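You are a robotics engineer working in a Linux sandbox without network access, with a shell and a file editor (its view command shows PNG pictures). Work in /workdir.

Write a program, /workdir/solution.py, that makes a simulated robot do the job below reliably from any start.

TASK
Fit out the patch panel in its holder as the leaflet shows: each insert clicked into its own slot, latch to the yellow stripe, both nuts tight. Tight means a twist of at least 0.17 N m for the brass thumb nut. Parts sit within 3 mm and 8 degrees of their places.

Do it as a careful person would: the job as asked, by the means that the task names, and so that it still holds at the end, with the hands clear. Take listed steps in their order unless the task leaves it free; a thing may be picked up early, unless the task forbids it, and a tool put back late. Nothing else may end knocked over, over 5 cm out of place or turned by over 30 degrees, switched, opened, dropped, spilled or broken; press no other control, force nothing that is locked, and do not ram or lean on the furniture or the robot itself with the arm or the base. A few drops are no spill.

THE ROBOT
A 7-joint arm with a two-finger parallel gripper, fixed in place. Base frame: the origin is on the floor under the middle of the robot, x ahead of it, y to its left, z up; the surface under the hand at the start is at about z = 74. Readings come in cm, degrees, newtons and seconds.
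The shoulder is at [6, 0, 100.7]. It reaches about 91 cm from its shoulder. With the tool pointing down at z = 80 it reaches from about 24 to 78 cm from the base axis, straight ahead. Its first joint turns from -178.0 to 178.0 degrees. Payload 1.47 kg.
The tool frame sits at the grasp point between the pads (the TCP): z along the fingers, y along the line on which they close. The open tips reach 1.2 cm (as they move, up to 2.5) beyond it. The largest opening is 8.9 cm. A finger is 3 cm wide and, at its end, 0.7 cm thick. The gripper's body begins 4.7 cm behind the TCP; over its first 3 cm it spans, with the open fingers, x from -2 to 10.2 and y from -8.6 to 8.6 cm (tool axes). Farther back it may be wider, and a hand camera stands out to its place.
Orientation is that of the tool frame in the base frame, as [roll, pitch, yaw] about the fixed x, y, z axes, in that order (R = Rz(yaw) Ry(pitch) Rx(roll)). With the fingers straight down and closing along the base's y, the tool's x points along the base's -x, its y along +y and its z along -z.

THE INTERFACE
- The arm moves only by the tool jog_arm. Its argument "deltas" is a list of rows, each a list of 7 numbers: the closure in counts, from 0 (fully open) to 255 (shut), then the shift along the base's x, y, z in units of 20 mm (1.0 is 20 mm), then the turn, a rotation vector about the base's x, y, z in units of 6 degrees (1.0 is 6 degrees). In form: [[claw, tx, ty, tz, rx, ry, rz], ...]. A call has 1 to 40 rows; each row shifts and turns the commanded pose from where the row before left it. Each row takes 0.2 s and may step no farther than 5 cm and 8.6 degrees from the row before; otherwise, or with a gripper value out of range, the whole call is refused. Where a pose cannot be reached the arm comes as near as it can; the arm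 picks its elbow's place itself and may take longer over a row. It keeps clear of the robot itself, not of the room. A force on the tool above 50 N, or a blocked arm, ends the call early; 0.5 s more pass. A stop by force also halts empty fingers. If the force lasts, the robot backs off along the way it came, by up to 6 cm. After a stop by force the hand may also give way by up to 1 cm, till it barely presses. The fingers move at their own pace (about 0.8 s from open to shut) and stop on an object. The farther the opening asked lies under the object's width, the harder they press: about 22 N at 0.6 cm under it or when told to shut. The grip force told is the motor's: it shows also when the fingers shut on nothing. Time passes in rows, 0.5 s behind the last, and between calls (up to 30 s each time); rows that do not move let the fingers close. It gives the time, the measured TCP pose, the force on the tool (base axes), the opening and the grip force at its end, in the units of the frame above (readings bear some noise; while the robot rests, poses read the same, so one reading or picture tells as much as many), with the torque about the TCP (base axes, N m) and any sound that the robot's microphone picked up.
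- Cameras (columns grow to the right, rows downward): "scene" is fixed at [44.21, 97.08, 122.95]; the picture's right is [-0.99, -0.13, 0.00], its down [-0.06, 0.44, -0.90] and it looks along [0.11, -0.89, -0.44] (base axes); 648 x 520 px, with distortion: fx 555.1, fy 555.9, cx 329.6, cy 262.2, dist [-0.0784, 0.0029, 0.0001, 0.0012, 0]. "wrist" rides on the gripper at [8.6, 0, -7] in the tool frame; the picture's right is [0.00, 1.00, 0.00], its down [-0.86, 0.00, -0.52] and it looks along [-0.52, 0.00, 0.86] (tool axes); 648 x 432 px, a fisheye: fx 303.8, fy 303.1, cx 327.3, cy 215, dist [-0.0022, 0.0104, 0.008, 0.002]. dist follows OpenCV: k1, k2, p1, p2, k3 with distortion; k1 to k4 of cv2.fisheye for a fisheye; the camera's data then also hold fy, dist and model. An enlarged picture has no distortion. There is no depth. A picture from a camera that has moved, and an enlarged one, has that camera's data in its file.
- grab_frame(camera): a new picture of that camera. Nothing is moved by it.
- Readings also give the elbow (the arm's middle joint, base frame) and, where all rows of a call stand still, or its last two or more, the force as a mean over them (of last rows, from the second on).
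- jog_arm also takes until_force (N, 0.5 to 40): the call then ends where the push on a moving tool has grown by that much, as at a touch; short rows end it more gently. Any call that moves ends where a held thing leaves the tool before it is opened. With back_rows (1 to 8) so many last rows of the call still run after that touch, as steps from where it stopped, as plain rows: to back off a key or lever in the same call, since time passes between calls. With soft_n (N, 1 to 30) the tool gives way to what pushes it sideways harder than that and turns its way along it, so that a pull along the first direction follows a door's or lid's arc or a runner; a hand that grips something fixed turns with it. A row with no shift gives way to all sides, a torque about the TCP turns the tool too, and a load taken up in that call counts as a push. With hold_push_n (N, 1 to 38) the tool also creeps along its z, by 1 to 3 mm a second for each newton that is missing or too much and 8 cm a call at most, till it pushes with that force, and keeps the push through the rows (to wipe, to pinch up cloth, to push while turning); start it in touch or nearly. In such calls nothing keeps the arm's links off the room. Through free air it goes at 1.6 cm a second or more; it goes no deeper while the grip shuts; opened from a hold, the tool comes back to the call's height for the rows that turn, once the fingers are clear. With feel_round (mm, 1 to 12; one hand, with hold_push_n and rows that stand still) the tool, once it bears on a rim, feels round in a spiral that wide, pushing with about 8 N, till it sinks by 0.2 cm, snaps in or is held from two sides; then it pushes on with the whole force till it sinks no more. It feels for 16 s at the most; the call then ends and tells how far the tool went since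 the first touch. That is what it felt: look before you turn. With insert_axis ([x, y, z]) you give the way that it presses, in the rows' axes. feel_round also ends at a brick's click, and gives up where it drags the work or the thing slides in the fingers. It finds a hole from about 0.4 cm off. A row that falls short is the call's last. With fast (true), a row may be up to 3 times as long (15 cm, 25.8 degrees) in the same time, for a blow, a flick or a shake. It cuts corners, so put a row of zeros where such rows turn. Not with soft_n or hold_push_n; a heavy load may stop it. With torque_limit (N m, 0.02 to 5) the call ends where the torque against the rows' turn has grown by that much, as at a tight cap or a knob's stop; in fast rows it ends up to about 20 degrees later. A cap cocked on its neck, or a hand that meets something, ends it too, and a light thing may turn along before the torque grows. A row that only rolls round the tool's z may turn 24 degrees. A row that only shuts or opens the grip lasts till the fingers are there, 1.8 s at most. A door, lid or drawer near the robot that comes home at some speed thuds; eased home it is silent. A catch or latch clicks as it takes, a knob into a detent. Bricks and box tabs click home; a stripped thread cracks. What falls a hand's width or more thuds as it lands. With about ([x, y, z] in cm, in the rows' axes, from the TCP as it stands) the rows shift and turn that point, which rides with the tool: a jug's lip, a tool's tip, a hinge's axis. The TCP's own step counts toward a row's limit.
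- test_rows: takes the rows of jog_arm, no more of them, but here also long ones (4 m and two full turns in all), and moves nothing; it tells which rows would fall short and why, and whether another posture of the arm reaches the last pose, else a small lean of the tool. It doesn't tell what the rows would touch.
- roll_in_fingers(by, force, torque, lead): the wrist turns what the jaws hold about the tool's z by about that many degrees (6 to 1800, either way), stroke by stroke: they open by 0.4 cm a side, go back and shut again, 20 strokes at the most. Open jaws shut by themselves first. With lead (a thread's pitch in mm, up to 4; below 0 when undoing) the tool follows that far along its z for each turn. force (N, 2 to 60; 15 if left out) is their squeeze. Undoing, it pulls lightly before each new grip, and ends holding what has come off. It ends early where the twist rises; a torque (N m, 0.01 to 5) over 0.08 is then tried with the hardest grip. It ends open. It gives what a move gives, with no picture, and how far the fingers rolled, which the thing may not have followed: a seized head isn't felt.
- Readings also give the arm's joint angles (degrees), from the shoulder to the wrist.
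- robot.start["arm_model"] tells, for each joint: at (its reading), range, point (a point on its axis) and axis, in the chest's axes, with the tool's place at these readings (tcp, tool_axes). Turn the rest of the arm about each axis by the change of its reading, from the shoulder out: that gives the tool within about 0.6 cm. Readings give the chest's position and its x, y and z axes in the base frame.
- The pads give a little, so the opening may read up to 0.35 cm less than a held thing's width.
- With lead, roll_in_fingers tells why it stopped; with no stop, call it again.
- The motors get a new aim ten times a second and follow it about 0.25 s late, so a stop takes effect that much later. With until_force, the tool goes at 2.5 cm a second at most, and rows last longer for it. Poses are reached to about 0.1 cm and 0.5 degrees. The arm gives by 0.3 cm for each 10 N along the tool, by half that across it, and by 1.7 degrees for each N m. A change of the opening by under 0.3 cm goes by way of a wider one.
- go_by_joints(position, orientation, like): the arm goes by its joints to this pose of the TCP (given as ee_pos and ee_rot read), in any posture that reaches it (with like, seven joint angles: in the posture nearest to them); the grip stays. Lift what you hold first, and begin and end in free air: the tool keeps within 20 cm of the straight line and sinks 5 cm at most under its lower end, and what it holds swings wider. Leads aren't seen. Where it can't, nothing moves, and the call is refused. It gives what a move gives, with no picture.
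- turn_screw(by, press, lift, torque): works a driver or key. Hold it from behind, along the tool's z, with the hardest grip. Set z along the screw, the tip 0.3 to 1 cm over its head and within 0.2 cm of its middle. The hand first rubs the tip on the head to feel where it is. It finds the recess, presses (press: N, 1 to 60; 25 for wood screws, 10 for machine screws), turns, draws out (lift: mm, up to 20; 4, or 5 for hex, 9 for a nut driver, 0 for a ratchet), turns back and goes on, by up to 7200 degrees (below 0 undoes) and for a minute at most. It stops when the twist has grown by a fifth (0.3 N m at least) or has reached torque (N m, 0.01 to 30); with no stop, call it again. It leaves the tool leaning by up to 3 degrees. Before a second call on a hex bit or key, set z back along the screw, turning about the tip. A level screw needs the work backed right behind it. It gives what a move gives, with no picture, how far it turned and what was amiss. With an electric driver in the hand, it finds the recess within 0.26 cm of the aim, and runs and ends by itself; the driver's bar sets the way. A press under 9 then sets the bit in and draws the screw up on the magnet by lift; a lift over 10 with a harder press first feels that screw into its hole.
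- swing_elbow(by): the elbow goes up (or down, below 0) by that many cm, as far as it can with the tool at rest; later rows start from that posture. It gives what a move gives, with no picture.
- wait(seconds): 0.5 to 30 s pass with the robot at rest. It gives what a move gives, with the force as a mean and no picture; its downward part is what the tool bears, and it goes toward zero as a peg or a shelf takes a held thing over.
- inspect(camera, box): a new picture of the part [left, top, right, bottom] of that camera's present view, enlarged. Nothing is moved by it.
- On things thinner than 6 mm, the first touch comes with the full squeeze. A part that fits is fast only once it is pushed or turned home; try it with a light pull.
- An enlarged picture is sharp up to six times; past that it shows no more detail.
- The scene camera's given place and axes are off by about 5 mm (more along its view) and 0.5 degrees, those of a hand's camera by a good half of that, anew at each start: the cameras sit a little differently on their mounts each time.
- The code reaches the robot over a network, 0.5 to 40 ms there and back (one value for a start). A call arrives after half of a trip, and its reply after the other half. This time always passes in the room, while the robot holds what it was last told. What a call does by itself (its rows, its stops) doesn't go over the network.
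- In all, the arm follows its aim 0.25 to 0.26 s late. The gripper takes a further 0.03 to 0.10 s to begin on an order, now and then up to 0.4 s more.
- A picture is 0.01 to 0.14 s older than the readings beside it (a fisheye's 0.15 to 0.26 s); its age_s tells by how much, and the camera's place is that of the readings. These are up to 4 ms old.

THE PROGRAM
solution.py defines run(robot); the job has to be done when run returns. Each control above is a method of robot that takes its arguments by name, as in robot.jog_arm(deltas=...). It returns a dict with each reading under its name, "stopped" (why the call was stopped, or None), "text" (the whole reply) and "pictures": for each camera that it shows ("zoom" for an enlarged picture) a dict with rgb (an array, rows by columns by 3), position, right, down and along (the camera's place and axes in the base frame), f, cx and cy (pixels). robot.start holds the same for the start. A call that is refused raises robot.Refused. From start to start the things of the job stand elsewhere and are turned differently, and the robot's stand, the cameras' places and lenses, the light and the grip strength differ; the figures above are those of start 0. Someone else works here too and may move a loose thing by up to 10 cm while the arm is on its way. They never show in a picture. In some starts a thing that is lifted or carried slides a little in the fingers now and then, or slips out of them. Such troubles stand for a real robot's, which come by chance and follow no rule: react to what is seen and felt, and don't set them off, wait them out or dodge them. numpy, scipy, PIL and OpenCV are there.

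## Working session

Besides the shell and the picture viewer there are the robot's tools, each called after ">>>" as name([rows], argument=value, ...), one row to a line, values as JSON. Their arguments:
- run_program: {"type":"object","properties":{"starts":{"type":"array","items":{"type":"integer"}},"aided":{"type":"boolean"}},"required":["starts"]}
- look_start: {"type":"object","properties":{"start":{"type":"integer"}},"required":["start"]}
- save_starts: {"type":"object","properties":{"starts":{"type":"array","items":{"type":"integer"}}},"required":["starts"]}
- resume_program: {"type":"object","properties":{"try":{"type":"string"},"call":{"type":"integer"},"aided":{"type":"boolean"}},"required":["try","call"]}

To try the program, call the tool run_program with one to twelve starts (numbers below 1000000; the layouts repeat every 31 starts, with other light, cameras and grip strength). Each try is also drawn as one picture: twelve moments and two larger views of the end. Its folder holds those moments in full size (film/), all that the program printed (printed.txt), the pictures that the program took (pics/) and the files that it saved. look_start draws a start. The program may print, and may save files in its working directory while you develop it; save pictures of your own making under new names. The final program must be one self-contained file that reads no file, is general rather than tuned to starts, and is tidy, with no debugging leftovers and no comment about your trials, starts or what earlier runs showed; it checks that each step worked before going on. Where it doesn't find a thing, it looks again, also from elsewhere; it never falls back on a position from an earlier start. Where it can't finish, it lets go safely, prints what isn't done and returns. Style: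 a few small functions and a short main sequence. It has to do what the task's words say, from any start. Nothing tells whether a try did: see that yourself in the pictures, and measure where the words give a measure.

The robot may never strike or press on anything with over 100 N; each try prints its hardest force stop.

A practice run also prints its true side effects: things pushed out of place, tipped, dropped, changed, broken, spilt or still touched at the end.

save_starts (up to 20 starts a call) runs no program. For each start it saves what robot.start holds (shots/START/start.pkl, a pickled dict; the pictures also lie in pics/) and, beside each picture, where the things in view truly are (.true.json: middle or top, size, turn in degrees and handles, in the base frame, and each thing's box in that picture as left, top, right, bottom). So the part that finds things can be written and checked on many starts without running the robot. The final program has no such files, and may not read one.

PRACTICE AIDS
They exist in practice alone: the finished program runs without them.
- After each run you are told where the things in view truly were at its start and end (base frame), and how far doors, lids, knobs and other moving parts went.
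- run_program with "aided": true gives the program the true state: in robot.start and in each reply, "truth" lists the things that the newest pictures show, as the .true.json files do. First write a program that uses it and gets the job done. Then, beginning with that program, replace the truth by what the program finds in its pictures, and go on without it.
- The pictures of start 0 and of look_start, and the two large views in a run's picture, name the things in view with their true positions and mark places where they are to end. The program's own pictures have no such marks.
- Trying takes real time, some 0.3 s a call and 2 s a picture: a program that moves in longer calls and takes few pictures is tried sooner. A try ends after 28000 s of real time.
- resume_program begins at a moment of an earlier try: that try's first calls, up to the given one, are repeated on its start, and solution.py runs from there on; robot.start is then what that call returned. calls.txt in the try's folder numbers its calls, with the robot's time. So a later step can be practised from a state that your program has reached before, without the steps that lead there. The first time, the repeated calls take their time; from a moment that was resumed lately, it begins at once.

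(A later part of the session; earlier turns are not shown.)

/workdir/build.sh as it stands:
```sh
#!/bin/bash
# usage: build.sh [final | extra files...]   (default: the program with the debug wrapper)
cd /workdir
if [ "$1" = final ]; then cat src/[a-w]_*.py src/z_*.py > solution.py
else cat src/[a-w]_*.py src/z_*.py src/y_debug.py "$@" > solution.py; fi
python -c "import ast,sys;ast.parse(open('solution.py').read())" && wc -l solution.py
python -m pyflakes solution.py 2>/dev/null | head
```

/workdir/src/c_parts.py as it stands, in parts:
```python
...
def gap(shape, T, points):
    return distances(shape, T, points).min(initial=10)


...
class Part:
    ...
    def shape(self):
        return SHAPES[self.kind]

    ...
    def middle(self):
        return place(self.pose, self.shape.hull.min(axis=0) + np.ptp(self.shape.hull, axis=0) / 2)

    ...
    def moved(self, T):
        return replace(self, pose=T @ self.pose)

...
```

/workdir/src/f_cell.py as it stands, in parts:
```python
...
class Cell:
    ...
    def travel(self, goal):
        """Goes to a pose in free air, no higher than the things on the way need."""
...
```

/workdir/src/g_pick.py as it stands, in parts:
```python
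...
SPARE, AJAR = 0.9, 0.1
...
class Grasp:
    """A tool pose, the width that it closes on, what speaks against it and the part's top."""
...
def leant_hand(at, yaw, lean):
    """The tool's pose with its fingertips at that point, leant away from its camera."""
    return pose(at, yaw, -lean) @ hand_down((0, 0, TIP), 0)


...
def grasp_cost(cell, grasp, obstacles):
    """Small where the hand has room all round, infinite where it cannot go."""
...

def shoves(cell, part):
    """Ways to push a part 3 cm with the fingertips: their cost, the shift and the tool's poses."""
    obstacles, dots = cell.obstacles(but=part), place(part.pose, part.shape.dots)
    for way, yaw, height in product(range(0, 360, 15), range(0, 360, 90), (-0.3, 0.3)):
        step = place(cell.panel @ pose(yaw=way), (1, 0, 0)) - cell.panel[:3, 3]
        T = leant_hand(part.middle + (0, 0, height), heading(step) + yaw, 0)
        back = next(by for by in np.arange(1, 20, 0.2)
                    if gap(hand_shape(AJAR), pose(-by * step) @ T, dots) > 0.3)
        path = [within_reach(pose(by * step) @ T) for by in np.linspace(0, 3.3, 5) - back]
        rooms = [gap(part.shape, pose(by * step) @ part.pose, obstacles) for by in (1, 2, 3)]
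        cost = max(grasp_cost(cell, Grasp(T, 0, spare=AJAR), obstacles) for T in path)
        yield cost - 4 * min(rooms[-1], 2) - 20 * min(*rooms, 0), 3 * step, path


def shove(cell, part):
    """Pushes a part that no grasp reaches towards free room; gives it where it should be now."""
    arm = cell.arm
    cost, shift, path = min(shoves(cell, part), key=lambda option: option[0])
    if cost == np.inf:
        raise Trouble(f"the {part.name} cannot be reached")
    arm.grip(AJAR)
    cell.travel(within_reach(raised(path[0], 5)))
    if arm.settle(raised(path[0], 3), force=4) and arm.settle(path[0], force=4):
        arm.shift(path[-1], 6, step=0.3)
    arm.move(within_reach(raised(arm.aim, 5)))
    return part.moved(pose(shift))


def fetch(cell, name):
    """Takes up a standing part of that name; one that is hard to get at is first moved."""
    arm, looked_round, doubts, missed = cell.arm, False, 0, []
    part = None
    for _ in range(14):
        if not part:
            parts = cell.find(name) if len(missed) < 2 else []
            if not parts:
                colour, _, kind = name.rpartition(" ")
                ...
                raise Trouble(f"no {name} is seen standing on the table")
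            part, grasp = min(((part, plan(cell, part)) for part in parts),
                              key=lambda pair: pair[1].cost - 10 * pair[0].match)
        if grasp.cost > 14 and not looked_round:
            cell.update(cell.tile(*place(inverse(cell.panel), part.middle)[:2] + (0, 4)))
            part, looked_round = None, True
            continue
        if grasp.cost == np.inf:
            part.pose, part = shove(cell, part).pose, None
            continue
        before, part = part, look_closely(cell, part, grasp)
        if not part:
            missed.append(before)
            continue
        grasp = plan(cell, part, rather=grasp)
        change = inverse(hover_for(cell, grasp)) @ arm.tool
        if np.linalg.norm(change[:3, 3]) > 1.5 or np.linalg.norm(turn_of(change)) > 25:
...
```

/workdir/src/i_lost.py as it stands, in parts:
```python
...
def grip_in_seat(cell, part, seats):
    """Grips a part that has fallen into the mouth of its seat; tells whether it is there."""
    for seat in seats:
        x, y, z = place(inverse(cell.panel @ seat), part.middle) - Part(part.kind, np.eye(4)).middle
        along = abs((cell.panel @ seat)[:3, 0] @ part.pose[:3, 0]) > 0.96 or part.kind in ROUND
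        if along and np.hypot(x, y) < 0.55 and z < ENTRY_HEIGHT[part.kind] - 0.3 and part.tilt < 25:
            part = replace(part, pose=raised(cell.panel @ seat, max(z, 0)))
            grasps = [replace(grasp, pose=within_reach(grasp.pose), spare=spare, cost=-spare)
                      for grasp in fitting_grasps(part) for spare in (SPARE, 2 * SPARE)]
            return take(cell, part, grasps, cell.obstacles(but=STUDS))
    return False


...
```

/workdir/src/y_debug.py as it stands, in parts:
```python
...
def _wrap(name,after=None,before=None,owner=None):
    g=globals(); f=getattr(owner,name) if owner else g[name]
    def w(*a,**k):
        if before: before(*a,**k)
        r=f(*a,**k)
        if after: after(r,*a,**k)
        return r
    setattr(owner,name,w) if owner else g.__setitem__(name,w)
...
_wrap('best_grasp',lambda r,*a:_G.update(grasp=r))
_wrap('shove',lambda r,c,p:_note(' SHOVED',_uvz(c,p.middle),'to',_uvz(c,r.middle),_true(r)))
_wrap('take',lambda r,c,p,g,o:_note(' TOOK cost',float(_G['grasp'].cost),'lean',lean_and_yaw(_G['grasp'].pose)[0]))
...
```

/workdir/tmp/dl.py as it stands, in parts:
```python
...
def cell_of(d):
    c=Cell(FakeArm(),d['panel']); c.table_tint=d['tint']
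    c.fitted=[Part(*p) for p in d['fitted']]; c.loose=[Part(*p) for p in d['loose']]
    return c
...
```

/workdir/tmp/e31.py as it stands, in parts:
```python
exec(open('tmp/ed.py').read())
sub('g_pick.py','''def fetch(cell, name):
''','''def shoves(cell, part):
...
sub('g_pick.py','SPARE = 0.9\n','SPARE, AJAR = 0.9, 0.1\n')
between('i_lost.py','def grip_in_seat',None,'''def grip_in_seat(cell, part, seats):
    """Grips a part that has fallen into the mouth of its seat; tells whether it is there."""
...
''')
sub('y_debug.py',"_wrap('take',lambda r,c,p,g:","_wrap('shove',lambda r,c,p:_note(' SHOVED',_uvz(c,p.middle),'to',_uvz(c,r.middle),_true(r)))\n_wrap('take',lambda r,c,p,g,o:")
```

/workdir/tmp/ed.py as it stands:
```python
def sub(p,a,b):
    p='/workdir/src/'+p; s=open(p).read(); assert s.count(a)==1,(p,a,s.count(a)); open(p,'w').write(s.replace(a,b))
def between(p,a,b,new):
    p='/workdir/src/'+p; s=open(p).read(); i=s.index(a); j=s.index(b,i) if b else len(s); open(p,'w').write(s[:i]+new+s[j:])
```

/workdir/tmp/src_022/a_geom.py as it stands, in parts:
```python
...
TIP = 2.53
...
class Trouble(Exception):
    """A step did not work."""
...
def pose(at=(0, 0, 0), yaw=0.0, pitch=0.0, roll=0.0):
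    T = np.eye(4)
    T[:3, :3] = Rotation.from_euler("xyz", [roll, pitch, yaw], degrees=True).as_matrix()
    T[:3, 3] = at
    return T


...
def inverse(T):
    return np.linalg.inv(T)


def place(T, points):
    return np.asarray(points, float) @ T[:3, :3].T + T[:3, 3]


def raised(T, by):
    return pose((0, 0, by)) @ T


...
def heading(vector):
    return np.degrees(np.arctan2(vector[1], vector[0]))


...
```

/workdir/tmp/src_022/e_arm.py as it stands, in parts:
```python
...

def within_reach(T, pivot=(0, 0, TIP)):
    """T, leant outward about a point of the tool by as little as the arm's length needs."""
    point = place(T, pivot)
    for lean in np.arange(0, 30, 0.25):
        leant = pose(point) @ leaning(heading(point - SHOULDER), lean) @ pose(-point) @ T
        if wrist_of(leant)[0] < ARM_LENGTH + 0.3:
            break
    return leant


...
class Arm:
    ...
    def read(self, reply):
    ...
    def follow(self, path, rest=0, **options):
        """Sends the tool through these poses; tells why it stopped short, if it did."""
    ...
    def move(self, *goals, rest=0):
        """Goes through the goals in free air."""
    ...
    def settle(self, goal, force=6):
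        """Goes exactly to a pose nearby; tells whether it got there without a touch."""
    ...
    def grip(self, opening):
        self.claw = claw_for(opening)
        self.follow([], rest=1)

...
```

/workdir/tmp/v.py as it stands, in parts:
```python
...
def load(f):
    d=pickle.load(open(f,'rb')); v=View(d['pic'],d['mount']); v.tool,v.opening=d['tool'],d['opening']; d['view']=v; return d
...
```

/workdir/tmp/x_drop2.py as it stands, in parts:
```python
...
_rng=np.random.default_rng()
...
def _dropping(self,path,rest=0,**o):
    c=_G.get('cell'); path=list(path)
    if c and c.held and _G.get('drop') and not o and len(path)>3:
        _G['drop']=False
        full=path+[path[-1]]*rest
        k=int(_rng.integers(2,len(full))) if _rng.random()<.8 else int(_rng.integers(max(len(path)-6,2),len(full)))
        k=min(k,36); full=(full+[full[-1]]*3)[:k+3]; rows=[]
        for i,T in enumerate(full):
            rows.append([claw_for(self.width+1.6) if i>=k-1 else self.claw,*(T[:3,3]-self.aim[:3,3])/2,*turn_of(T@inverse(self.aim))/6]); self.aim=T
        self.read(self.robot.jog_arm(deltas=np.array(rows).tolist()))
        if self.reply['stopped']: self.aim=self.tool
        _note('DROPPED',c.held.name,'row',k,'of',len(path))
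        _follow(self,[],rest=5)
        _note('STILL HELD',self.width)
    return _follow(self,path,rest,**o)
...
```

>>> run_program(starts=[1,2], aided=true)

```text
start 1: the program ran to its end; ended at 110 s after 83 calls; force stops 0; side effects: none; picture: runs/023_start1/film.png
truly, at the start (base frame, cm): cable bar middle [53.7, 15.7, 74.5], turned 9.0 degrees; long spacer middle [57.1, 37.0, 75.8], turned -138.0 degrees; long spacer middle [64.0, -7.2, 75.8], turned -107.0 degrees; blue keystone jack middle [80.4, 22.1, 75.6], turned 165.0 degrees; yellow keystone jack middle [50.5, 6.3, 75.6], turned -64.0 degrees; blank insert middle [80.0, 14.5, 75.2], turned -41.0 degrees; red keystone jack middle [76.9, 37.1, 75.6], turned 110.0 degrees; green keystone jack middle [65.0, 3.5, 75.6], turned 117.0 degrees; white keystone jack middle [80.5, 8.4, 75.6], turned 161.0 degrees; blank insert middle [64.5, 24.7, 75.2], turned -94.0 degrees; orange keystone jack middle [62.7, 9.1, 75.6], turned 30.0 degrees; brass thumb nut middle [66.5, 32.5, 74.7], turned -169.0 degrees; brass thumb nut middle [82.0, -6.3, 74.7], turned 70.0 degrees; patch panel middle [72.5, 11.0, 78.6], turned -90.0 degrees
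truly, at the end (base frame, cm): cable bar middle [53.8, 17.7, 74.5], turned 9.0 degrees; long spacer middle [57.8, 38.2, 74.6], turned 91.0 degrees; long spacer middle [64.0, -7.2, 75.8], turned -107.0 degrees; blue keystone jack middle [80.4, 22.1, 75.6], turned 165.0 degrees; yellow keystone jack middle [50.4, 8.5, 75.6], turned -64.0 degrees; blank insert middle [80.0, 14.5, 75.2], turned -41.0 degrees; red keystone jack middle [76.9, 37.1, 75.6], turned 110.0 degrees; green keystone jack middle [65.0, 3.5, 75.6], turned 117.0 degrees; white keystone jack middle [80.5, 8.4, 75.6], turned 161.0 degrees; blank insert middle [64.5, 24.7, 75.2], turned -94.0 degrees; orange keystone jack middle [62.7, 9.1, 75.6], turned 30.0 degrees; brass thumb nut middle [66.5, 32.5, 74.7], turned -169.0 degrees; brass thumb nut middle [82.0, -6.3, 74.7], turned 70.0 degrees; patch panel middle [72.5, 11.0, 78.6], turned -90.0 degrees; patch panel leaflet middle [96.8, 14.3, 87.3], turned -87.0 degrees
['cable bar', 'long spacer', 'long spacer', 'blue keystone jack', 'yellow keystone jack', 'blank insert', 'red keystone jack', 'green keystone jack', 'white keystone jack', 'blank insert', 'orange keystone jack', 'brass thumb nut', 'brass thumb nut', 'patch panel']
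yellow keystone jack 0 hit True None F [-1.3  0.4  2.6] tilt 0 -> 0 moved [2.6 0.1 0. ]
yellow keystone jack 90 hit True None F [-0.3 -1.2  3.7] tilt 0 -> 0 moved [3. 0. 0.]
yellow keystone jack 200 hit True None F [ 1.1 -0.7  1.7] tilt 0 -> 0 moved [ 2.8 -0.1  0. ]
long spacer 0 hit True None F [0.1 0.7 1.7] tilt 0 -> 90 moved [ 2.2  0.3 -1.2]
long spacer 90 hit True None F [0.3 0.1 3.3] tilt 90 -> 90 moved [ 1.2 -0.1  0. ]
long spacer 200 hit True None F [0.7 1.  3.8] tilt 90 -> 90 moved [ 1.6 -0.3  0. ]
cable bar 0 hit True None F [-0.8  0.3  3.4] tilt 0 -> 0 moved [2.5 0.  0. ]
cable bar 90 hit True None F [-0.6 -0.9  2.7] tilt 0 -> 0 moved [2.9 0.  0. ]
cable bar 200 hit True None F [0.2 0.3 2.1] tilt 0 -> 0 moved [2.6 0.  0. ]

start 2: the program ran to its end; ended at 75 s after 57 calls; force stops 0; side effects: none; picture: runs/023_start2/film.png
truly, at the start (base frame, cm): cable bar middle [59.6, 10.1, 74.5], turned 100.0 degrees; long spacer middle [73.8, 15.4, 75.8], turned 20.0 degrees; long spacer middle [67.5, -17.7, 75.8], turned -35.0 degrees; blue keystone jack middle [55.9, -9.7, 75.6], turned 94.0 degrees; yellow keystone jack middle [53.4, 35.6, 75.6], turned -81.0 degrees; blank insert middle [76.5, 3.3, 75.2], turned 155.0 degrees; red keystone jack middle [59.1, -14.2, 75.6], turned -110.0 degrees; green keystone jack middle [61.8, -18.5, 75.6], turned -88.0 degrees; white keystone jack middle [70.7, -8.5, 75.6], turned -124.0 degrees; blank insert middle [80.3, 36.6, 75.2], turned -138.0 degrees; orange keystone jack middle [59.5, -4.9, 75.6], turned -11.0 degrees; brass thumb nut middle [59.5, 38.7, 74.7], turned 63.0 degrees; brass thumb nut middle [69.5, -13.0, 74.7], turned -93.0 degrees; patch panel middle [67.5, 11.0,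 78.6], turned -90.0 degrees
truly, at the end (base frame, cm): cable bar middle [59.5, 12.0, 74.5], turned 100.0 degrees; long spacer middle [73.8, 15.4, 75.8], turned 20.0 degrees; long spacer middle [67.5, -17.7, 75.8], turned -35.0 degrees; blue keystone jack middle [55.9, -7.3, 75.6], turned 94.0 degrees; yellow keystone jack middle [53.4, 35.6, 75.6], turned -81.0 degrees; blank insert middle [76.5, 3.3, 75.2], turned 155.0 degrees; red keystone jack middle [59.1, -14.2, 75.6], turned -110.0 degrees; green keystone jack middle [61.8, -18.5, 75.6], turned -88.0 degrees; white keystone jack middle [70.7, -8.5, 75.6], turned -124.0 degrees; blank insert middle [80.3, 36.6, 75.2], turned -138.0 degrees; orange keystone jack middle [59.6, -4.3, 75.7], turned -10.0 degrees; brass thumb nut middle [59.5, 38.7, 74.7], turned 63.0 degrees; brass thumb nut middle [69.5, -13.0, 74.7], turned -93.0 degrees; patch panel middle [67.5, 11.0, 78.6], turned -90.0 degrees; patch panel leaflet middle [92.5, 10.8, 87.3], turned -100.0 degrees; first orange patch plug middle [69.1, -27.7, 74.5], turned -90.0 degrees
truly, parts that move: first orange patch plug latch turns from 0 (shut) to 8 (open) degrees: -0 at the start, -0 to -0 on the way, -0 at the end
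['cable bar', 'long spacer', 'long spacer', 'blue keystone jack', 'yellow keystone jack', 'blank insert', 'red keystone jack', 'green keystone jack', 'white keystone jack', 'blank insert', 'orange keystone jack', 'brass thumb nut', 'brass thumb nut', 'patch panel']
blue keystone jack 0 hit True None F [-0.6 -0.7  1.5] tilt 0 -> 0 moved [2.5 0.1 0. ]
blue keystone jack 90 hit True None F [-0.3 -1.2  3.8] tilt 0 -> 0 moved [3.2 0.  0. ]
blue keystone jack 200 hit True None F [ 1.2 -0.8  3. ] tilt 0 -> 0 moved [ 2.7 -0.   0. ]
cable bar 0 hit True None F [-4.   0.1  6.5] tilt 0 -> 0 moved [2.6 0.2 0. ]
cable bar 90 hit True None F [-0.9 -1.2  2.9] tilt 0 -> 0 moved [2.4 0.  0. ]
cable bar 200 hit True None F [1.1 1.  2.3] tilt 0 -> 0 moved [ 2.8 -0.3  0. ]
```

```bash
cd /workdir && cat > tmp/e32.py <<'E'
exec(open('tmp/ed.py').read())
between('g_pick.py','def shoves(','def fetch(','''def drags(cell, part):
    """Ways to drag a part 3 cm under the fingertips: their cost and the tool's poses."""
    obstacles, dots = cell.obstacles(but=part), place(part.pose, part.shape.edges[:, 0])
    top = dots[np.linalg.norm(dots - part.middle, axis=1) < 2, 2].max()
    for way, yaw in product(range(0, 360, 15), heading(cell.panel[:3, 0]) + np.arange(0, 360, 30)):
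        step = (cell.panel @ pose(yaw=way))[:3, 0]
        T = within_reach(leant_hand((*part.middle[:2], top) + 0.3 * step, yaw, 0), slack=3)
        path = [pose(by * step) @ T for by in range(4)]
        rooms = [gap(part.shape, pose(by * step) @ part.pose, obstacles) for by in (1, 2, 3)]
        cost = max(grasp_cost(cell, Grasp(T, 0, spare=AJAR), obstacles) for T in path)
        yield cost - 4 * min(rooms[-1], 2) - 20 * min(*rooms, 0), path


def drag(cell, part):
    """Drags a part that no grasp reaches towards free room; gives it where it should be now."""
    arm, (cost, path) = cell.arm, min(drags(cell, part), key=lambda option: option[0])
    if cost == np.inf:
        raise Trouble(f"the {part.name} cannot be reached")
    arm.grip(AJAR)
    cell.travel(within_reach(raised(path[0], 4)))
    if arm.settle(raised(path[0], 0.7), force=3) and arm.shift(raised(path[0], -1), 2, step=0.2):
        shift = path[-1][:3, 3] - path[0][:3, 3]
        arm.follow([pose(s * shift) @ arm.aim for s in np.linspace(0.1, 1, 10)], 1, hold_push_n=3)
        arm.aim, part = arm.tool, part.moved(pose(shift))
    arm.move(within_reach(raised(arm.aim, 4)))
    return part


''')
sub('g_pick.py','shove(cell, part).pose','drag(cell, part).pose')
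sub('i_lost.py','shove(cell, part)','drag(cell, part)')
sub('i_lost.py','''            grasps = [replace(grasp, pose=within_reach(grasp.pose), spare=spare, cost=-spare)
''','''            grasps = [replace(grasp, pose=within_reach(grasp.pose, slack=1), spare=spare, cost=-spare)
''')
sub('e_arm.py','def within_reach(T, pivot=(0, 0, TIP)):','def within_reach(T, pivot=(0, 0, TIP), slack=-0.3):')
sub('e_arm.py','ARM_LENGTH + 0.3:','ARM_LENGTH - slack:')
sub('y_debug.py',"_wrap('shove'","_wrap('drag'")
sub('y_debug.py',"SHOVED","DRAGGED")
E
python tmp/e32.py; cat > tmp/h3.py <<'E'
exec(open('/workdir/tmp/dl.py').read())
for s,n in ((198,156),(205,109)):
    d=load(sorted(glob.glob(f'data/r22/s{s}_v{n:04d}_*near.pkl'))[0]); c=cell_of(d); c.arm.tool=d['tool']; c.arm.width=2
    p=Part(d['stray'][0],d['result'])
    t0=time.time(); o=sorted(drags(c,p),key=lambda o:o[0]); print(s,'%.1fs'%(time.time()-t0))
    for cost,path in o[:5]: print('   %.1f'%cost,((path[-1]-path[0])[:3,3]@c.panel[:3,:3]).round(1),place(inverse(c.panel)@path[0],(0,0,TIP)).round(1),round(heading((inverse(c.panel)@path[0])[:3,0])))
E
OMP_NUM_THREADS=1 python tmp/h3.py
```

```text
198 7.6s
   inf [3. 0. 0.] [-3.4  4.7 -0.5] 0
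   inf [3. 0. 0.] [-3.4  4.7 -0.5] 30
   inf [3. 0. 0.] [-3.4  4.7 -0.5] 60
   inf [3. 0. 0.] [-3.4  4.7 -0.5] 90
   inf [3. 0. 0.] [-3.4  4.7 -0.5] 120
205 7.0s
   5.8 [-0. -3.  0.] [-3.5 -0.5  2. ] 90
   6.7 [-0. -3.  0.] [-3.5 -0.5  2. ] 120
   7.1 [-0.8 -2.9  0. ] [-3.6 -0.5  2. ] 90
   8.2 [-0.8 -2.9  0. ] [-3.6 -0.5  2. ] 60
   8.6 [ 0.8 -2.9  0. ] [-3.5 -0.5  2. ] 120
```

```bash
cd /workdir && cat > tmp/e33.py <<'E'
exec(open('tmp/ed.py').read())
between('g_pick.py','def drags(','def drag(','''def drags(cell, part):
    """Ways to drag a part 3 cm under the fingertips: their cost and the tool's poses."""
    def cost_of(T):
        return grasp_cost(cell, Grasp(T, 0, spare=AJAR), obstacles)

    obstacles, dots = cell.obstacles(but=part), place(part.pose, part.shape.edges[:, 0])
    top = (*part.middle[:2], dots[np.linalg.norm(dots - part.middle, axis=1) < 2, 2].max())
    touches = [within_reach(leant_hand(top, yaw, 0), slack=3) @ pose((x, y, 0))
               for yaw, x, y in product(range(0, 360, 15), (0, -1, 1), (0, -0.5, 0.5))]
    for T, way in product(sorted(touches, key=cost_of)[:12], range(0, 360, 15)):
        shifts = [pose(by * (cell.panel @ pose(yaw=way))[:3, 0]) for by in range(4)]
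        rooms = [gap(part.shape, shift @ part.pose, obstacles) for shift in shifts[1:]]
        path = [shift @ T for shift in shifts]
        yield max(map(cost_of, path)) - 4 * min(rooms[-1], 2) - 20 * min(*rooms, 0), path


''')
E
python tmp/e33.py; OMP_NUM_THREADS=1 python tmp/h3.py
```

```text
198 10.4s
   -2.6 [-2.6  1.5  0. ] [-4.7  4.2 -0.5] 0
   -2.5 [-2.6  1.5  0. ] [-4.8  4.5 -0.5] -15
   -2.0 [-2.6  1.5  0. ] [-4.8  4.7 -0.5] 30
   -1.6 [-2.6  1.5  0. ] [-4.7  4.5 -0.5] 15
   -1.4 [-2.6  1.5  0. ] [-4.7  4.2 -0.5] 180
205 9.9s
   5.6 [-0. -3.  0.] [-3.8 -1.2  2. ] 75
   5.6 [-0. -3.  0.] [-3.8  0.9  2. ] 75
   5.7 [-0. -3.  0.] [-4.  -1.2  2. ] 90
   5.7 [-0. -3.  0.] [-4.  -0.2  2. ] 90
   5.7 [-0. -3.  0.] [-4.   0.8  2. ] 90
```

```bash
cd /workdir && cat tmp/x_drop2.py > tmp/x_drop3.py && cat >> tmp/x_drop3.py <<'E'
_take=take
def take(cell,part,grasps,obstacles):
    if not grasps[0].fits and _rng.random()<.3: return False
    return _take(cell,part,grasps,obstacles)
_ODDS={'jack':.5,'blank':.6,'spacer':.5,'bar':.8,'nut':.6}
E
sed -i 's/_rng.random()<.8 else/_rng.random()<.5 else/' tmp/x_drop3.py; ./build.sh tmp/x_drop3.py
```

```text
1743 solution.py
```

>>> run_program(starts=[206,207,208,209,210,211,212,213], aided=true)

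```text
start 206: the program ran to its end; ended at 1488 s after 616 calls; force stops 0; side effects: none; picture: runs/024_start206/film.png
truly, at the start (base frame, cm): cable bar middle [60.9, 20.8, 74.5], turned -89.0 degrees; long spacer middle [75.0, 15.0, 75.8], turned 81.0 degrees; long spacer middle [57.0, 11.9, 75.8], turned 65.0 degrees; blue keystone jack middle [49.6, 5.3, 75.6], turned -123.0 degrees; yellow keystone jack middle [67.8, 31.9, 75.6], turned 163.0 degrees; blank insert middle [75.7, 8.3, 75.2], turned -59.0 degrees; red keystone jack middle [74.4, 37.0, 75.6], turned -96.0 degrees; green keystone jack middle [57.5, -13.1, 75.6], turned 119.0 degrees; white keystone jack middle [54.0, 1.4, 75.6], turned 83.0 degrees; blank insert middle [55.8, 29.6, 75.2], turned -110.0 degrees; orange keystone jack middle [75.1, -2.6, 75.6], turned 70.0 degrees; brass thumb nut middle [56.7, 41.1, 74.7], turned 163.0 degrees; brass thumb nut middle [65.6, -17.7, 74.7], turned -8.0 degrees; patch panel middle [67.5, 16.0, 78.6], turned -90.0 degrees
truly, at the end (base frame, cm): cable bar middle [67.5, 16.1, 80.3], turned -90.0 degrees; long spacer middle [67.5, 4.8, 78.0], turned 58.0 degrees; long spacer middle [67.6, 27.4, 78.0], turned 66.0 degrees; blue keystone jack middle [49.6, 5.3, 75.6], turned -123.0 degrees; yellow keystone jack middle [67.6, 22.3, 77.0], turned -90.0 degrees; blank insert middle [67.6, 19.8, 76.6], turned -90.0 degrees; red keystone jack middle [67.6, 17.3, 77.0], turned -91.0 degrees; green keystone jack middle [57.7, -13.1, 75.6], turned 119.0 degrees; white keystone jack middle [54.0, 1.4, 75.6], turned 83.0 degrees; blank insert middle [67.6, 9.8, 76.6], turned -90.0 degrees; orange keystone jack middle [75.1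, -2.6, 75.6], turned 70.0 degrees; brass thumb nut middle [67.5, 27.3, 81.5], turned 130.0 degrees; brass thumb nut middle [67.5, 4.7, 81.5], turned -58.0 degrees; patch panel middle [67.5, 16.0, 78.6], turned -90.0 degrees; patch panel leaflet middle [91.3, 14.0, 87.3], turned -96.0 degrees; first orange patch plug latch middle [70.5, -22.7, 75.0], turned to -0.0 degrees (shut 0.0, open 8.0)
truly, parts that move: first orange patch plug latch turns from 0 (shut) to 8 (open) degrees: -0 at the start, -0 to -0 on the way, -0 at the end
red jack: the fingers are empty
yellow jack: the fingers are empty
blank: the fingers are empty
blank: the fingers are empty
spacer: the fingers are empty
nut: the fingers are empty
nut: the fingers are empty
nut: the fingers touched something beside the nut
calls 616 sim 1487.8 real 2441 cpu 488 MB 393

start 207: the program ran to its end; ended at 120 s after 53 calls; force stops 0; side effects: none; picture: runs/024_start207/film.png
truly, at the start (base frame, cm): cable bar middle [68.8, 21.2, 74.5], turned -90.0 degrees; long spacer middle [54.5, 43.8, 75.8], turned 132.0 degrees; long spacer middle [46.0, 33.0, 75.8], turned 112.0 degrees; blue keystone jack middle [47.0, 16.5, 75.6], turned 62.0 degrees; yellow keystone jack middle [53.6, 28.4, 75.6], turned 149.0 degrees; blank insert middle [54.1, -0.5, 75.2], turned -120.0 degrees; red keystone jack middle [64.6, 42.1, 75.6], turned -22.0 degrees; green keystone jack middle [76.3, 3.0, 75.6], turned 158.0 degrees; white keystone jack middle [57.0, 4.0, 75.6], turned -33.0 degrees; blank insert middle [44.8, 28.1, 75.2], turned 160.0 degrees; orange keystone jack middle [61.9, 47.7, 75.6], turned 51.0 degrees; brass thumb nut middle [69.8, 41.2, 74.7], turned -54.0 degrees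; brass thumb nut middle [80.9, 3.2, 74.7], turned -37.0 degrees; orange patch lead middle [54.5, -17.3, 74.3]; first orange patch plug middle [64.1, -12.7, 74.5], turned -90.0 degrees; patch panel middle [62.5, 26.0, 78.6], turned -90.0 degrees
truly, at the end (base frame, cm): cable bar middle [68.8, 21.2, 74.5], turned -90.0 degrees; long spacer middle [54.5, 43.8, 75.8], turned 132.0 degrees; long spacer middle [46.0, 33.0, 75.8], turned 112.0 degrees; blue keystone jack middle [47.0, 16.5, 75.6], turned 62.0 degrees; yellow keystone jack middle [53.6, 28.4, 75.6], turned 149.0 degrees; blank insert middle [54.1, -0.5, 75.2], turned -120.0 degrees; red keystone jack middle [64.6, 42.1, 75.6], turned -22.0 degrees; green keystone jack middle [76.3, 3.0, 75.6], turned 158.0 degrees; white keystone jack middle [57.0, 4.0, 75.6], turned -33.0 degrees; blank insert middle [44.8, 28.1, 75.2], turned 160.0 degrees; orange keystone jack middle [61.9, 47.7, 75.6], turned 51.0 degrees; brass thumb nut middle [69.8, 41.2, 74.7], turned -54.0 degrees; brass thumb nut middle [80.9, 3.2, 74.7], turned -37.0 degrees
truly, parts that move: first orange patch plug latch turns from 0 (shut) to 8 (open) degrees: -0 at the start, -0 to -0 on the way, -0 at the end
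Stopped: the panel is not to be seen.
Not done: red jack, yellow jack, blank, blank, spacer, spacer, bar, nut, nut.
calls 53 sim 118.8 real 268 cpu 59 MB 162

start 208: the program ran to its end; ended at 3929 s after 1448 calls; force stops 0; side effects: none; picture: runs/024_start208/film.png
truly, at the start (base frame, cm): cable bar middle [39.6, -4.5, 74.5], turned 71.0 degrees; long spacer middle [73.0, 34.9, 75.8], turned 166.0 degrees; long spacer middle [55.4, 8.9, 75.8], turned 73.0 degrees; blue keystone jack middle [70.9, -9.2, 75.6], turned -31.0 degrees; yellow keystone jack middle [56.2, 33.0, 75.6], turned 16.0 degrees; blank insert middle [45.8, 14.6, 75.2], turned -52.0 degrees; red keystone jack middle [69.0, 26.1, 75.6], turned -21.0 degrees; green keystone jack middle [53.0, -8.1, 75.6], turned 25.0 degrees; white keystone jack middle [58.6, -8.5, 75.6], turned 28.0 degrees; blank insert middle [51.5, 30.3, 75.2], turned -149.0 degrees; orange keystone jack middle [42.2, 19.5, 75.6], turned 65.0 degrees; brass thumb nut middle [61.5, 34.0, 74.7], turned 100.0 degrees; brass thumb nut middle [59.1, -14.3, 74.7], turned 13.0 degrees; patch panel middle [62.5, 11.0, 78.6], turned -90.0 degrees
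truly, at the end (base frame, cm): cable bar middle [62.4, 11.1, 80.3], turned -90.0 degrees; long spacer middle [62.4, -0.2, 78.0], turned 162.0 degrees; long spacer middle [62.4, 22.4, 78.0], turned 77.0 degrees; blue keystone jack middle [70.9, -9.2, 75.6], turned -31.0 degrees; yellow keystone jack middle [62.5, 17.3, 77.0], turned -91.0 degrees; blank insert middle [62.5, 14.8, 76.6], turned -90.0 degrees; red keystone jack middle [62.5, 12.3, 77.0], turned -90.0 degrees; green keystone jack middle [53.0, -8.1, 75.6], turned 25.0 degrees; white keystone jack middle [58.6, -8.5, 75.6], turned 28.0 degrees; blank insert middle [62.5, 4.8, 76.6], turned -90.0 degrees; orange keystone jack middle [42.2, 19.5, 75.6], turned 65.0 degrees; brass thumb nut middle [22.4, 29.8, 74.7], turned -60.0 degrees; brass thumb nut middle [59.1, -14.3, 74.7], turned 13.0 degrees; orange patch lead middle [54.5, -32.3, 74.3]; first orange patch plug middle [64.1, -27.7, 74.5], turned -90.0 degrees; first orange patch plug latch middle [65.5, -27.7, 75.0], turned to -0.0 degrees (shut 0.0, open 8.0)
truly, parts that move: first orange patch plug latch turns from 0 (shut) to 8 (open) degrees: -0 at the start, -0 to -0 on the way, -0 at the end; second orange patch plug latch turns from 0 (shut) to 8 (open) degrees: -0 at the start, -0 to -0 on the way, -0 at the end; first white patch plug latch turns from 0 (shut) to 8 (open) degrees: -0 at the start, -0 to -0 on the way, -0 at the end
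red jack: the fingers are empty
red jack: the red jack could not be stood up
red jack: the fingers are empty
yellow jack: the fingers are empty
blank: the fingers are empty
blank: the blank cannot be reached
spacer: no spacer is seen standing on the table
spacer: the spacer could not be stood up
bar: the fingers are empty
bar: the bar could not be stood up
bar: the bar could not be stood up
bar: the bar could not be stood up
bar: the fingers are empty
nut: the fingers are empty
nut: the nut is nowhere to be seen
nut: the nut is nowhere to be seen
nut: the nut is nowhere to be seen
nut: the nut is nowhere to be seen
nut: the nut is nowhere to be seen
Stopped: the nut could not be fitted.
Not done: nut, nut.
calls 1448 sim 3928.6 real 5457 cpu 1373 MB 393

start 209: the program ran to its end; ended at 2075 s after 784 calls; force stops 0; side effects: panel nut on the floor; picture: runs/024_start209/film.png
truly, at the start (base frame, cm): cable bar middle [45.0, 21.7, 74.5], turned 85.0 degrees; long spacer middle [50.6, 13.6, 75.8], turned -108.0 degrees; long spacer middle [55.7, -0.6, 75.8], turned 126.0 degrees; blue keystone jack middle [70.5, 23.9, 75.6], turned -132.0 degrees; yellow keystone jack middle [51.6, 28.9, 75.6], turned -82.0 degrees; blank insert middle [71.2, 9.5, 75.2], turned 150.0 degrees; red keystone jack middle [71.0, 32.5, 75.6], turned -26.0 degrees; green keystone jack middle [59.6, -1.0, 75.6], turned -93.0 degrees; white keystone jack middle [37.9, 3.2, 75.6], turned -146.0 degrees; blank insert middle [47.0, 37.1, 75.2], turned 95.0 degrees; orange keystone jack middle [49.8, 22.8, 75.6], turned 96.0 degrees; brass thumb nut middle [49.1, 45.0, 74.7], turned -80.0 degrees; brass thumb nut middle [56.3, 5.8, 74.7], turned -180.0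 degrees; orange patch lead middle [54.5, -22.3, 74.3]; first orange patch plug middle [64.1, -17.7, 74.5], turned -90.0 degrees; second orange patch plug middle [64.1, -26.9, 74.5], turned -90.0 degrees
truly, at the end (base frame, cm): cable bar middle [62.4, 21.1, 80.3], turned 90.0 degrees; long spacer middle [62.5, 32.3, 78.0], turned -113.0 degrees; long spacer middle [62.5, 9.7, 78.0], turned -48.0 degrees; blue keystone jack middle [70.5, 23.9, 75.6], turned -132.0 degrees; yellow keystone jack middle [62.5, 27.3, 77.0], turned -90.0 degrees; blank insert middle [62.6, 14.8, 76.6], turned -90.0 degrees; red keystone jack middle [62.6, 22.3, 77.0], turned -90.0 degrees; green keystone jack middle [59.3, -4.6, 74.8], turned -102.0 degrees; white keystone jack middle [37.9, 3.2, 75.6], turned -146.0 degrees; blank insert middle [62.5, 24.8, 76.6], turned -89.0 degrees; orange keystone jack middle [49.8, 22.8, 75.6], turned 96.0 degrees; brass thumb nut middle [62.4, 32.4, 81.5], turned -169.0 degrees; first orange patch plug middle [64.1, -17.7, 74.5], turned -90.0 degrees; first orange patch plug latch middle [65.5, -17.7, 75.0], turned to -0.0 degrees (shut 0.0, open 8.0); orange patch lead middle [54.5, -22.3, 74.3]; second orange patch plug middle [64.1, -26.9, 74.5], turned -90.0 degrees
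truly, parts that move: first orange patch plug latch turns from 0 (shut) to 8 (open) degrees: -0 at the start, -0 to -0 on the way, -0 at the end; second orange patch plug latch turns from 0 (shut) to 8 (open) degrees: -0 at the start, -0 to -0 on the way, -0 at the end
yellow jack: the fingers are empty
spacer: the fingers are empty
nut: the fingers are empty
nut: no nut is seen standing on the table
nut: the nut is nowhere to be seen
nut: the nut is nowhere to be seen
nut: the nut is nowhere to be seen
nut: the nut is nowhere to be seen
nut: the nut is nowhere to be seen
Stopped: the nut could not be fitted.
Not done: nut.
calls 784 sim 2074.8 real 3094 cpu 662 MB 393

start 210: the program ran to its end; ended at 1484 s after 675 calls; force stops 0; side effects: none; picture: runs/024_start210/film.png
truly, at the start (base frame, cm): cable bar middle [37.9, 33.9, 74.5], turned -142.0 degrees; long spacer middle [63.2, 40.6, 75.8], turned 35.0 degrees; long spacer middle [56.0, 18.7, 75.8], turned -20.0 degrees; blue keystone jack middle [75.1, 0.3, 75.6], turned 71.0 degrees; yellow keystone jack middle [55.4, 10.3, 75.6], turned -54.0 degrees; blank insert middle [48.5, -7.6, 75.2], turned 6.0 degrees; red keystone jack middle [64.9, 48.6, 75.6], turned 91.0 degrees; green keystone jack middle [50.6, 20.9, 75.6], turned -129.0 degrees; white keystone jack middle [50.8, 1.9, 75.6], turned -86.0 degrees; blank insert middle [44.1, 20.0, 75.2], turned 99.0 degrees; orange keystone jack middle [71.7, 6.9, 75.6], turned -113.0 degrees; brass thumb nut middle [67.7, 40.8, 74.7], turned -67.0 degrees; brass thumb nut middle [66.4, 2.6, 74.7], turned 61.0 degrees; orange patch lead middle [54.5, -22.3, 74.3]; first orange patch plug middle [64.1, -17.7, 74.5], turned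 -90.0 degrees; second orange patch plug middle [64.1, -26.9, 74.5], turned -90.0 degrees
truly, at the end (base frame, cm): cable bar middle [62.6, 21.1, 80.3], turned -90.0 degrees; long spacer middle [62.5, 9.8, 78.0], turned 142.0 degrees; long spacer middle [62.5, 32.4, 78.0], turned -26.0 degrees; blue keystone jack middle [75.1, 0.3, 75.6], turned 71.0 degrees; yellow keystone jack middle [62.6, 27.3, 77.0], turned -90.0 degrees; blank insert middle [62.6, 24.8, 76.6], turned -90.0 degrees; red keystone jack middle [62.6, 22.3, 77.0], turned -90.0 degrees; green keystone jack middle [50.6, 20.9, 75.6], turned -129.0 degrees; white keystone jack middle [50.8, 1.9, 75.6], turned -86.0 degrees; blank insert middle [62.6, 14.8, 76.6], turned -90.0 degrees; orange keystone jack middle [71.7, 6.9, 75.6], turned -113.0 degrees; brass thumb nut middle [62.6, 9.8, 81.5], turned -19.0 degrees; brass thumb nut middle [62.5, 32.4, 81.5], turned 64.0 degrees; patch panel middle [62.5, 21.1, 78.6], turned -90.0 degrees; patch panel leaflet middle [87.3, 26.2, 87.3], turned -84.0 degrees; first orange patch plug latch middle [65.5, -17.7, 75.0], turned to -0.0 degrees (shut 0.0, open 8.0)
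truly, parts that move: first orange patch plug latch turns from 0 (shut) to 8 (open) degrees: -0 at the start, -0 to -0 on the way, -0 at the end
red jack: the fingers are empty
yellow jack: the fingers are empty
blank: the fingers are empty
spacer: the fingers are empty
bar: the fingers are empty
nut: the fingers are empty
calls 675 sim 1484.3 real 2363 cpu 412 MB 386

start 211: the program ran to its end; ended at 2171 s after 875 calls; force stops 0; side effects: none; picture: runs/024_start211/film.png
truly, at the start (base frame, cm): cable bar middle [64.1, 9.8, 74.5], turned -87.0 degrees; long spacer middle [78.6, 39.9, 75.8], turned -102.0 degrees; long spacer middle [76.3, -9.1, 75.8], turned 163.0 degrees; blue keystone jack middle [59.7, 38.2, 75.6], turned -104.0 degrees; yellow keystone jack middle [48.9, 33.9, 75.6], turned 17.0 degrees; blank insert middle [58.3, 15.8, 75.2], turned -57.0 degrees; red keystone jack middle [65.8, 40.4, 75.6], turned 30.0 degrees; green keystone jack middle [80.9, 13.1, 75.6], turned 151.0 degrees; white keystone jack middle [80.3, -2.0, 75.6], turned 156.0 degrees; blank insert middle [53.7, 11.7, 75.2], turned 8.0 degrees; orange keystone jack middle [82.4, 42.5, 75.6], turned 0.0 degrees; brass thumb nut middle [64.2, 35.2, 74.7], turned -99.0 degrees; brass thumb nut middle [64.9, -14.3, 74.7], turned -171.0 degrees; patch panel middle [72.5, 16.0, 78.6], turned -90.0 degrees
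truly, at the end (base frame, cm): cable bar middle [72.6, 16.1, 80.3], turned -90.0 degrees; long spacer middle [72.5, 4.8, 78.0], turned -61.0 degrees; long spacer middle [72.6, 27.4, 78.0], turned -51.0 degrees; blue keystone jack middle [59.7, 38.2, 75.6], turned -104.0 degrees; yellow keystone jack middle [72.6, 22.3, 77.0], turned -90.0 degrees; blank insert middle [72.6, 19.8, 76.6], turned -90.0 degrees; red keystone jack middle [72.6, 17.3, 77.0], turned -90.0 degrees; green keystone jack middle [80.9, 13.1, 75.6], turned 151.0 degrees; white keystone jack middle [80.3, -2.0, 75.6], turned 156.0 degrees; blank insert middle [72.6, 9.8, 76.6], turned -91.0 degrees; orange keystone jack middle [82.4, 42.5, 75.6], turned 0.0 degrees; brass thumb nut middle [72.5, 27.4, 81.5], turned -47.0 degrees; brass thumb nut middle [72.5, 4.8, 81.5], turned -158.0 degrees; patch panel middle [72.5, 16.1, 78.6], turned -90.0 degrees; patch panel leaflet middle [94.8, 10.1, 87.3], turned -89.0 degrees; first orange patch plug latch middle [75.5, -22.7, 75.0], turned to -0.0 degrees (shut 0.0, open 8.0)
truly, parts that move: first orange patch plug latch turns from 0 (shut) to 8 (open) degrees: -0 at the start, -0 to -0 on the way, -0 at the end
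yellow jack: the fingers are empty
blank: the fingers are empty
blank: the fingers are empty
spacer: the fingers are empty
bar: the fingers are empty
nut: the fingers are empty
nut: the fingers are empty
calls 875 sim 2170.7 real 3407 cpu 765 MB 392

start 212: the program ran to its end; ended at 1614 s after 708 calls; force stops 0; side effects: none; picture: runs/024_start212/film.png
truly, at the start (base frame, cm): cable bar middle [47.7, 5.1, 74.5], turned -18.0 degrees; long spacer middle [76.2, 5.3, 75.8], turned 46.0 degrees; long spacer middle [51.8, -11.5, 75.8], turned -147.0 degrees; blue keystone jack middle [49.6, -2.8, 75.6], turned -85.0 degrees; yellow keystone jack middle [65.1, 20.5, 75.6], turned -110.0 degrees; blank insert middle [55.8, -26.9, 75.2], turned 51.0 degrees; red keystone jack middle [76.8, 12.5, 75.6], turned 12.0 degrees; green keystone jack middle [58.7, -11.2, 75.6], turned 97.0 degrees; white keystone jack middle [61.1, -18.3, 75.6], turned -142.0 degrees; blank insert middle [63.1, 30.9, 75.2], turned 16.0 degrees; orange keystone jack middle [55.4, -2.7, 75.6], turned 153.0 degrees; brass thumb nut middle [51.6, 25.2, 74.7], turned 134.0 degrees; brass thumb nut middle [66.2, -22.0, 74.7], turned 104.0 degrees; patch panel middle [67.5, 1.0, 78.6], turned -90.0 degrees
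truly, at the end (base frame, cm): cable bar middle [67.4, 0.9, 80.3], turned -90.0 degrees; long spacer middle [67.5, 12.2, 78.0], turned 40.0 degrees; long spacer middle [67.4, -10.3, 78.0], turned -126.0 degrees; blue keystone jack middle [49.6, -2.8, 75.6], turned -85.0 degrees; yellow keystone jack middle [67.6, 7.2, 77.0], turned -90.0 degrees; blank insert middle [67.6, 4.7, 76.6], turned -90.0 degrees; red keystone jack middle [67.6, 2.2, 77.0], turned -90.0 degrees; green keystone jack middle [58.7, -11.2, 75.6], turned 97.0 degrees; white keystone jack middle [61.1, -18.3, 75.6], turned -142.0 degrees; blank insert middle [67.6, -5.3, 76.6], turned -91.0 degrees; orange keystone jack middle [55.4, -2.7, 75.6], turned 153.0 degrees; brass thumb nut middle [67.5, 12.2, 81.5], turned -30.0 degrees; brass thumb nut middle [67.5, -10.4, 81.5], turned 78.0 degrees; patch panel middle [67.5, 0.9, 78.6], turned -90.0 degrees; patch panel leaflet middle [91.3, -3.0, 87.3], turned -88.0 degrees; first orange patch plug latch middle [70.5, -37.7, 75.0], turned to -0.0 degrees (shut 0.0, open 8.0)
truly, parts that move: first orange patch plug latch turns from 0 (shut) to 8 (open) degrees: -0 at the start, -0 to -0 on the way, -0 at the end
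yellow jack: the fingers are empty
blank: the fingers are empty
nut: the fingers are empty
nut: the fingers are empty
nut: the fingers are empty
calls 708 sim 1614.3 real 2541 cpu 444 MB 389

start 213: the program crashed; ended at 4411 s after 1167 calls; force stops 0; side effects: none; picture: runs/024_start213/film.png
truly, at the start (base frame, cm): cable bar middle [52.9, 29.0, 74.5], turned -90.0 degrees; long spacer middle [56.6, 31.5, 75.8], turned -96.0 degrees; long spacer middle [50.2, 8.3, 75.8], turned 64.0 degrees; blue keystone jack middle [80.0, 0.6, 75.6], turned -174.0 degrees; yellow keystone jack middle [48.9, 29.5, 75.6], turned 119.0 degrees; blank insert middle [54.6, 9.4, 75.2], turned -115.0 degrees; red keystone jack middle [44.4, 57.7, 75.6], turned -127.0 degrees; green keystone jack middle [67.2, 0.3, 75.6], turned 36.0 degrees; white keystone jack middle [70.0, 21.5, 75.6], turned -107.0 degrees; blank insert middle [64.2, 51.1, 75.2], turned -149.0 degrees; orange keystone jack middle [56.4, 43.8, 75.6], turned 169.0 degrees; brass thumb nut middle [47.9, 45.6, 74.7], turned -66.0 degrees; brass thumb nut middle [38.6, 12.4, 74.7], turned -45.0 degrees; orange patch lead middle [54.5, -12.3, 74.3]; first orange patch plug middle [64.1, -7.7, 74.5], turned -90.0 degrees; second orange patch plug middle [64.1, -16.9, 74.5], turned -90.0 degrees
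truly, at the end (base frame, cm): cable bar middle [52.9, 29.0, 74.5], turned -90.0 degrees; long spacer middle [56.6, 31.5, 75.8], turned -96.0 degrees; long spacer middle [50.2, 8.3, 75.8], turned 64.0 degrees; blue keystone jack middle [80.0, 0.6, 75.6], turned -174.0 degrees; yellow keystone jack middle [62.6, 37.3, 77.0], turned -90.0 degrees; blank insert middle [62.6, 35.1, 76.9], turned -90.0 degrees; red keystone jack middle [62.6, 32.3, 77.0], turned -90.0 degrees; green keystone jack middle [67.2, 0.3, 75.6], turned 36.0 degrees; white keystone jack middle [70.0, 21.5, 75.6], turned -107.0 degrees; blank insert middle [64.2, 51.1, 75.2], turned -149.0 degrees; orange keystone jack middle [55.9, 44.3, 75.6], turned 163.0 degrees; brass thumb nut middle [47.9, 45.6, 74.7], turned -66.0 degrees; brass thumb nut middle [38.6, 12.4, 74.7], turned -45.0 degrees; patch panel middle [62.5, 31.1, 78.6], turned -90.0 degrees; patch panel leaflet middle [87.0, 32.5, 87.3], turned -96.0 degrees; red t-shirt middle [46.9, 83.0, 77.3]
truly, parts that move: first orange patch plug latch turns from 0 (shut) to 8 (open) degrees: -0 at the start, -0 to -0 on the way, -0 at the end; second orange patch plug latch turns from 0 (shut) to 8 (open) degrees: -0 at the start, -0 to -0 on the way, -0 at the end
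s are empty
red jack: the fingers are empty
yellow jack: the fingers are empty
blank: the fingers are empty
blank: the blank could not be stood up
blank: the blank could not be stood up
blank: the blank could not be stood up
blank: the blank could not be stood up
calls 1167 sim 4411.0 real 7003 cpu 2746 MB 396
Traceback (most recent call last):
  File "solution.py", line 1714, in run
    try: _run(_Robot(robot))
         ~~~~^^^^^^^^^^^^^^^
  File "solution.py", line 1633, in run
    if persist(cell, *step):
       ~~~~~~~^^^^^^^^^^^^^
  File "solution.py", line 1676, in w
    r=f(*a,**k)
  File "solution.py", line 1619, in persist
    retrieve(cell, seats_for(name.split()[-1], x, z))
    ~~~~~~~~^^^^^^^^^^^^^^^^^^^^^^^^^^^^^^^^^^^^^^^^^
  File "solution.py", line 1586, in retrieve
    part = cell.stray = track_down(cell, seats)
                        ~~~~~~~~~~^^^^^^^^^^^^^
  File "solution.py", line 1555, in track_down
    if part := examine(cell, spots, seats, news):
               ~~~~~~~^^^^^^^^^^^^^^^^^^^^^^^^^^
  File "solution.py", line 1676, in w
    r=f(*a,**k)
  File "solution.py", line 1483, in examine
    views.append(cell.picture(centre, span, distance, turn=turn, slant=slant))
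                 ~~~~~~~~~~~~^^^^^^^^^^^^^^^^^^^^^^^^^^^^^^^^^^^^^^^^^^^^^^^^
  File "solution.py", line 940, in picture
    self.travel(self.viewpoint(point, distance, **wishes))
    ~~~~~~~~~~~^^^^^^^^^^^^^^^^^^^^^^^^^^^^^^^^^^^^^^^^^^^
  File "solution.py", line 937, in travel
    self.arm.move(*route, rest=4)
    ~~~~~~~~~~~~~^^^^^^^^^^^^^^^^
  File "solution.py", line 787, in move
    stopped = self.follow(self.path(waypoints), rest)
  File "solution.py", line 1734, in _dropping
    return _follow(self,path,rest,**o)
  File "solution.py", line 754, in follow
    self.read(self.robot.jog_arm(deltas=np.array(rows[first:first + 40]).tolist(),
              ~~~~~~~~~~~~~~~~~~^^^^^^^^^^^^^^^^^^^^^^^^^^^^^^^^^^^^^^^^^^^^^^^^^^
  File "solution.py", line 1652, in call
    if _time.time()-_G['t0']>7000 or _G["n"]>1500: raise RuntimeError('dev time limit')
                                                   ^^^^^^^^^^^^^^^^^^^^^^^^^^^^^^^^^^^^
RuntimeError: dev time limit
```

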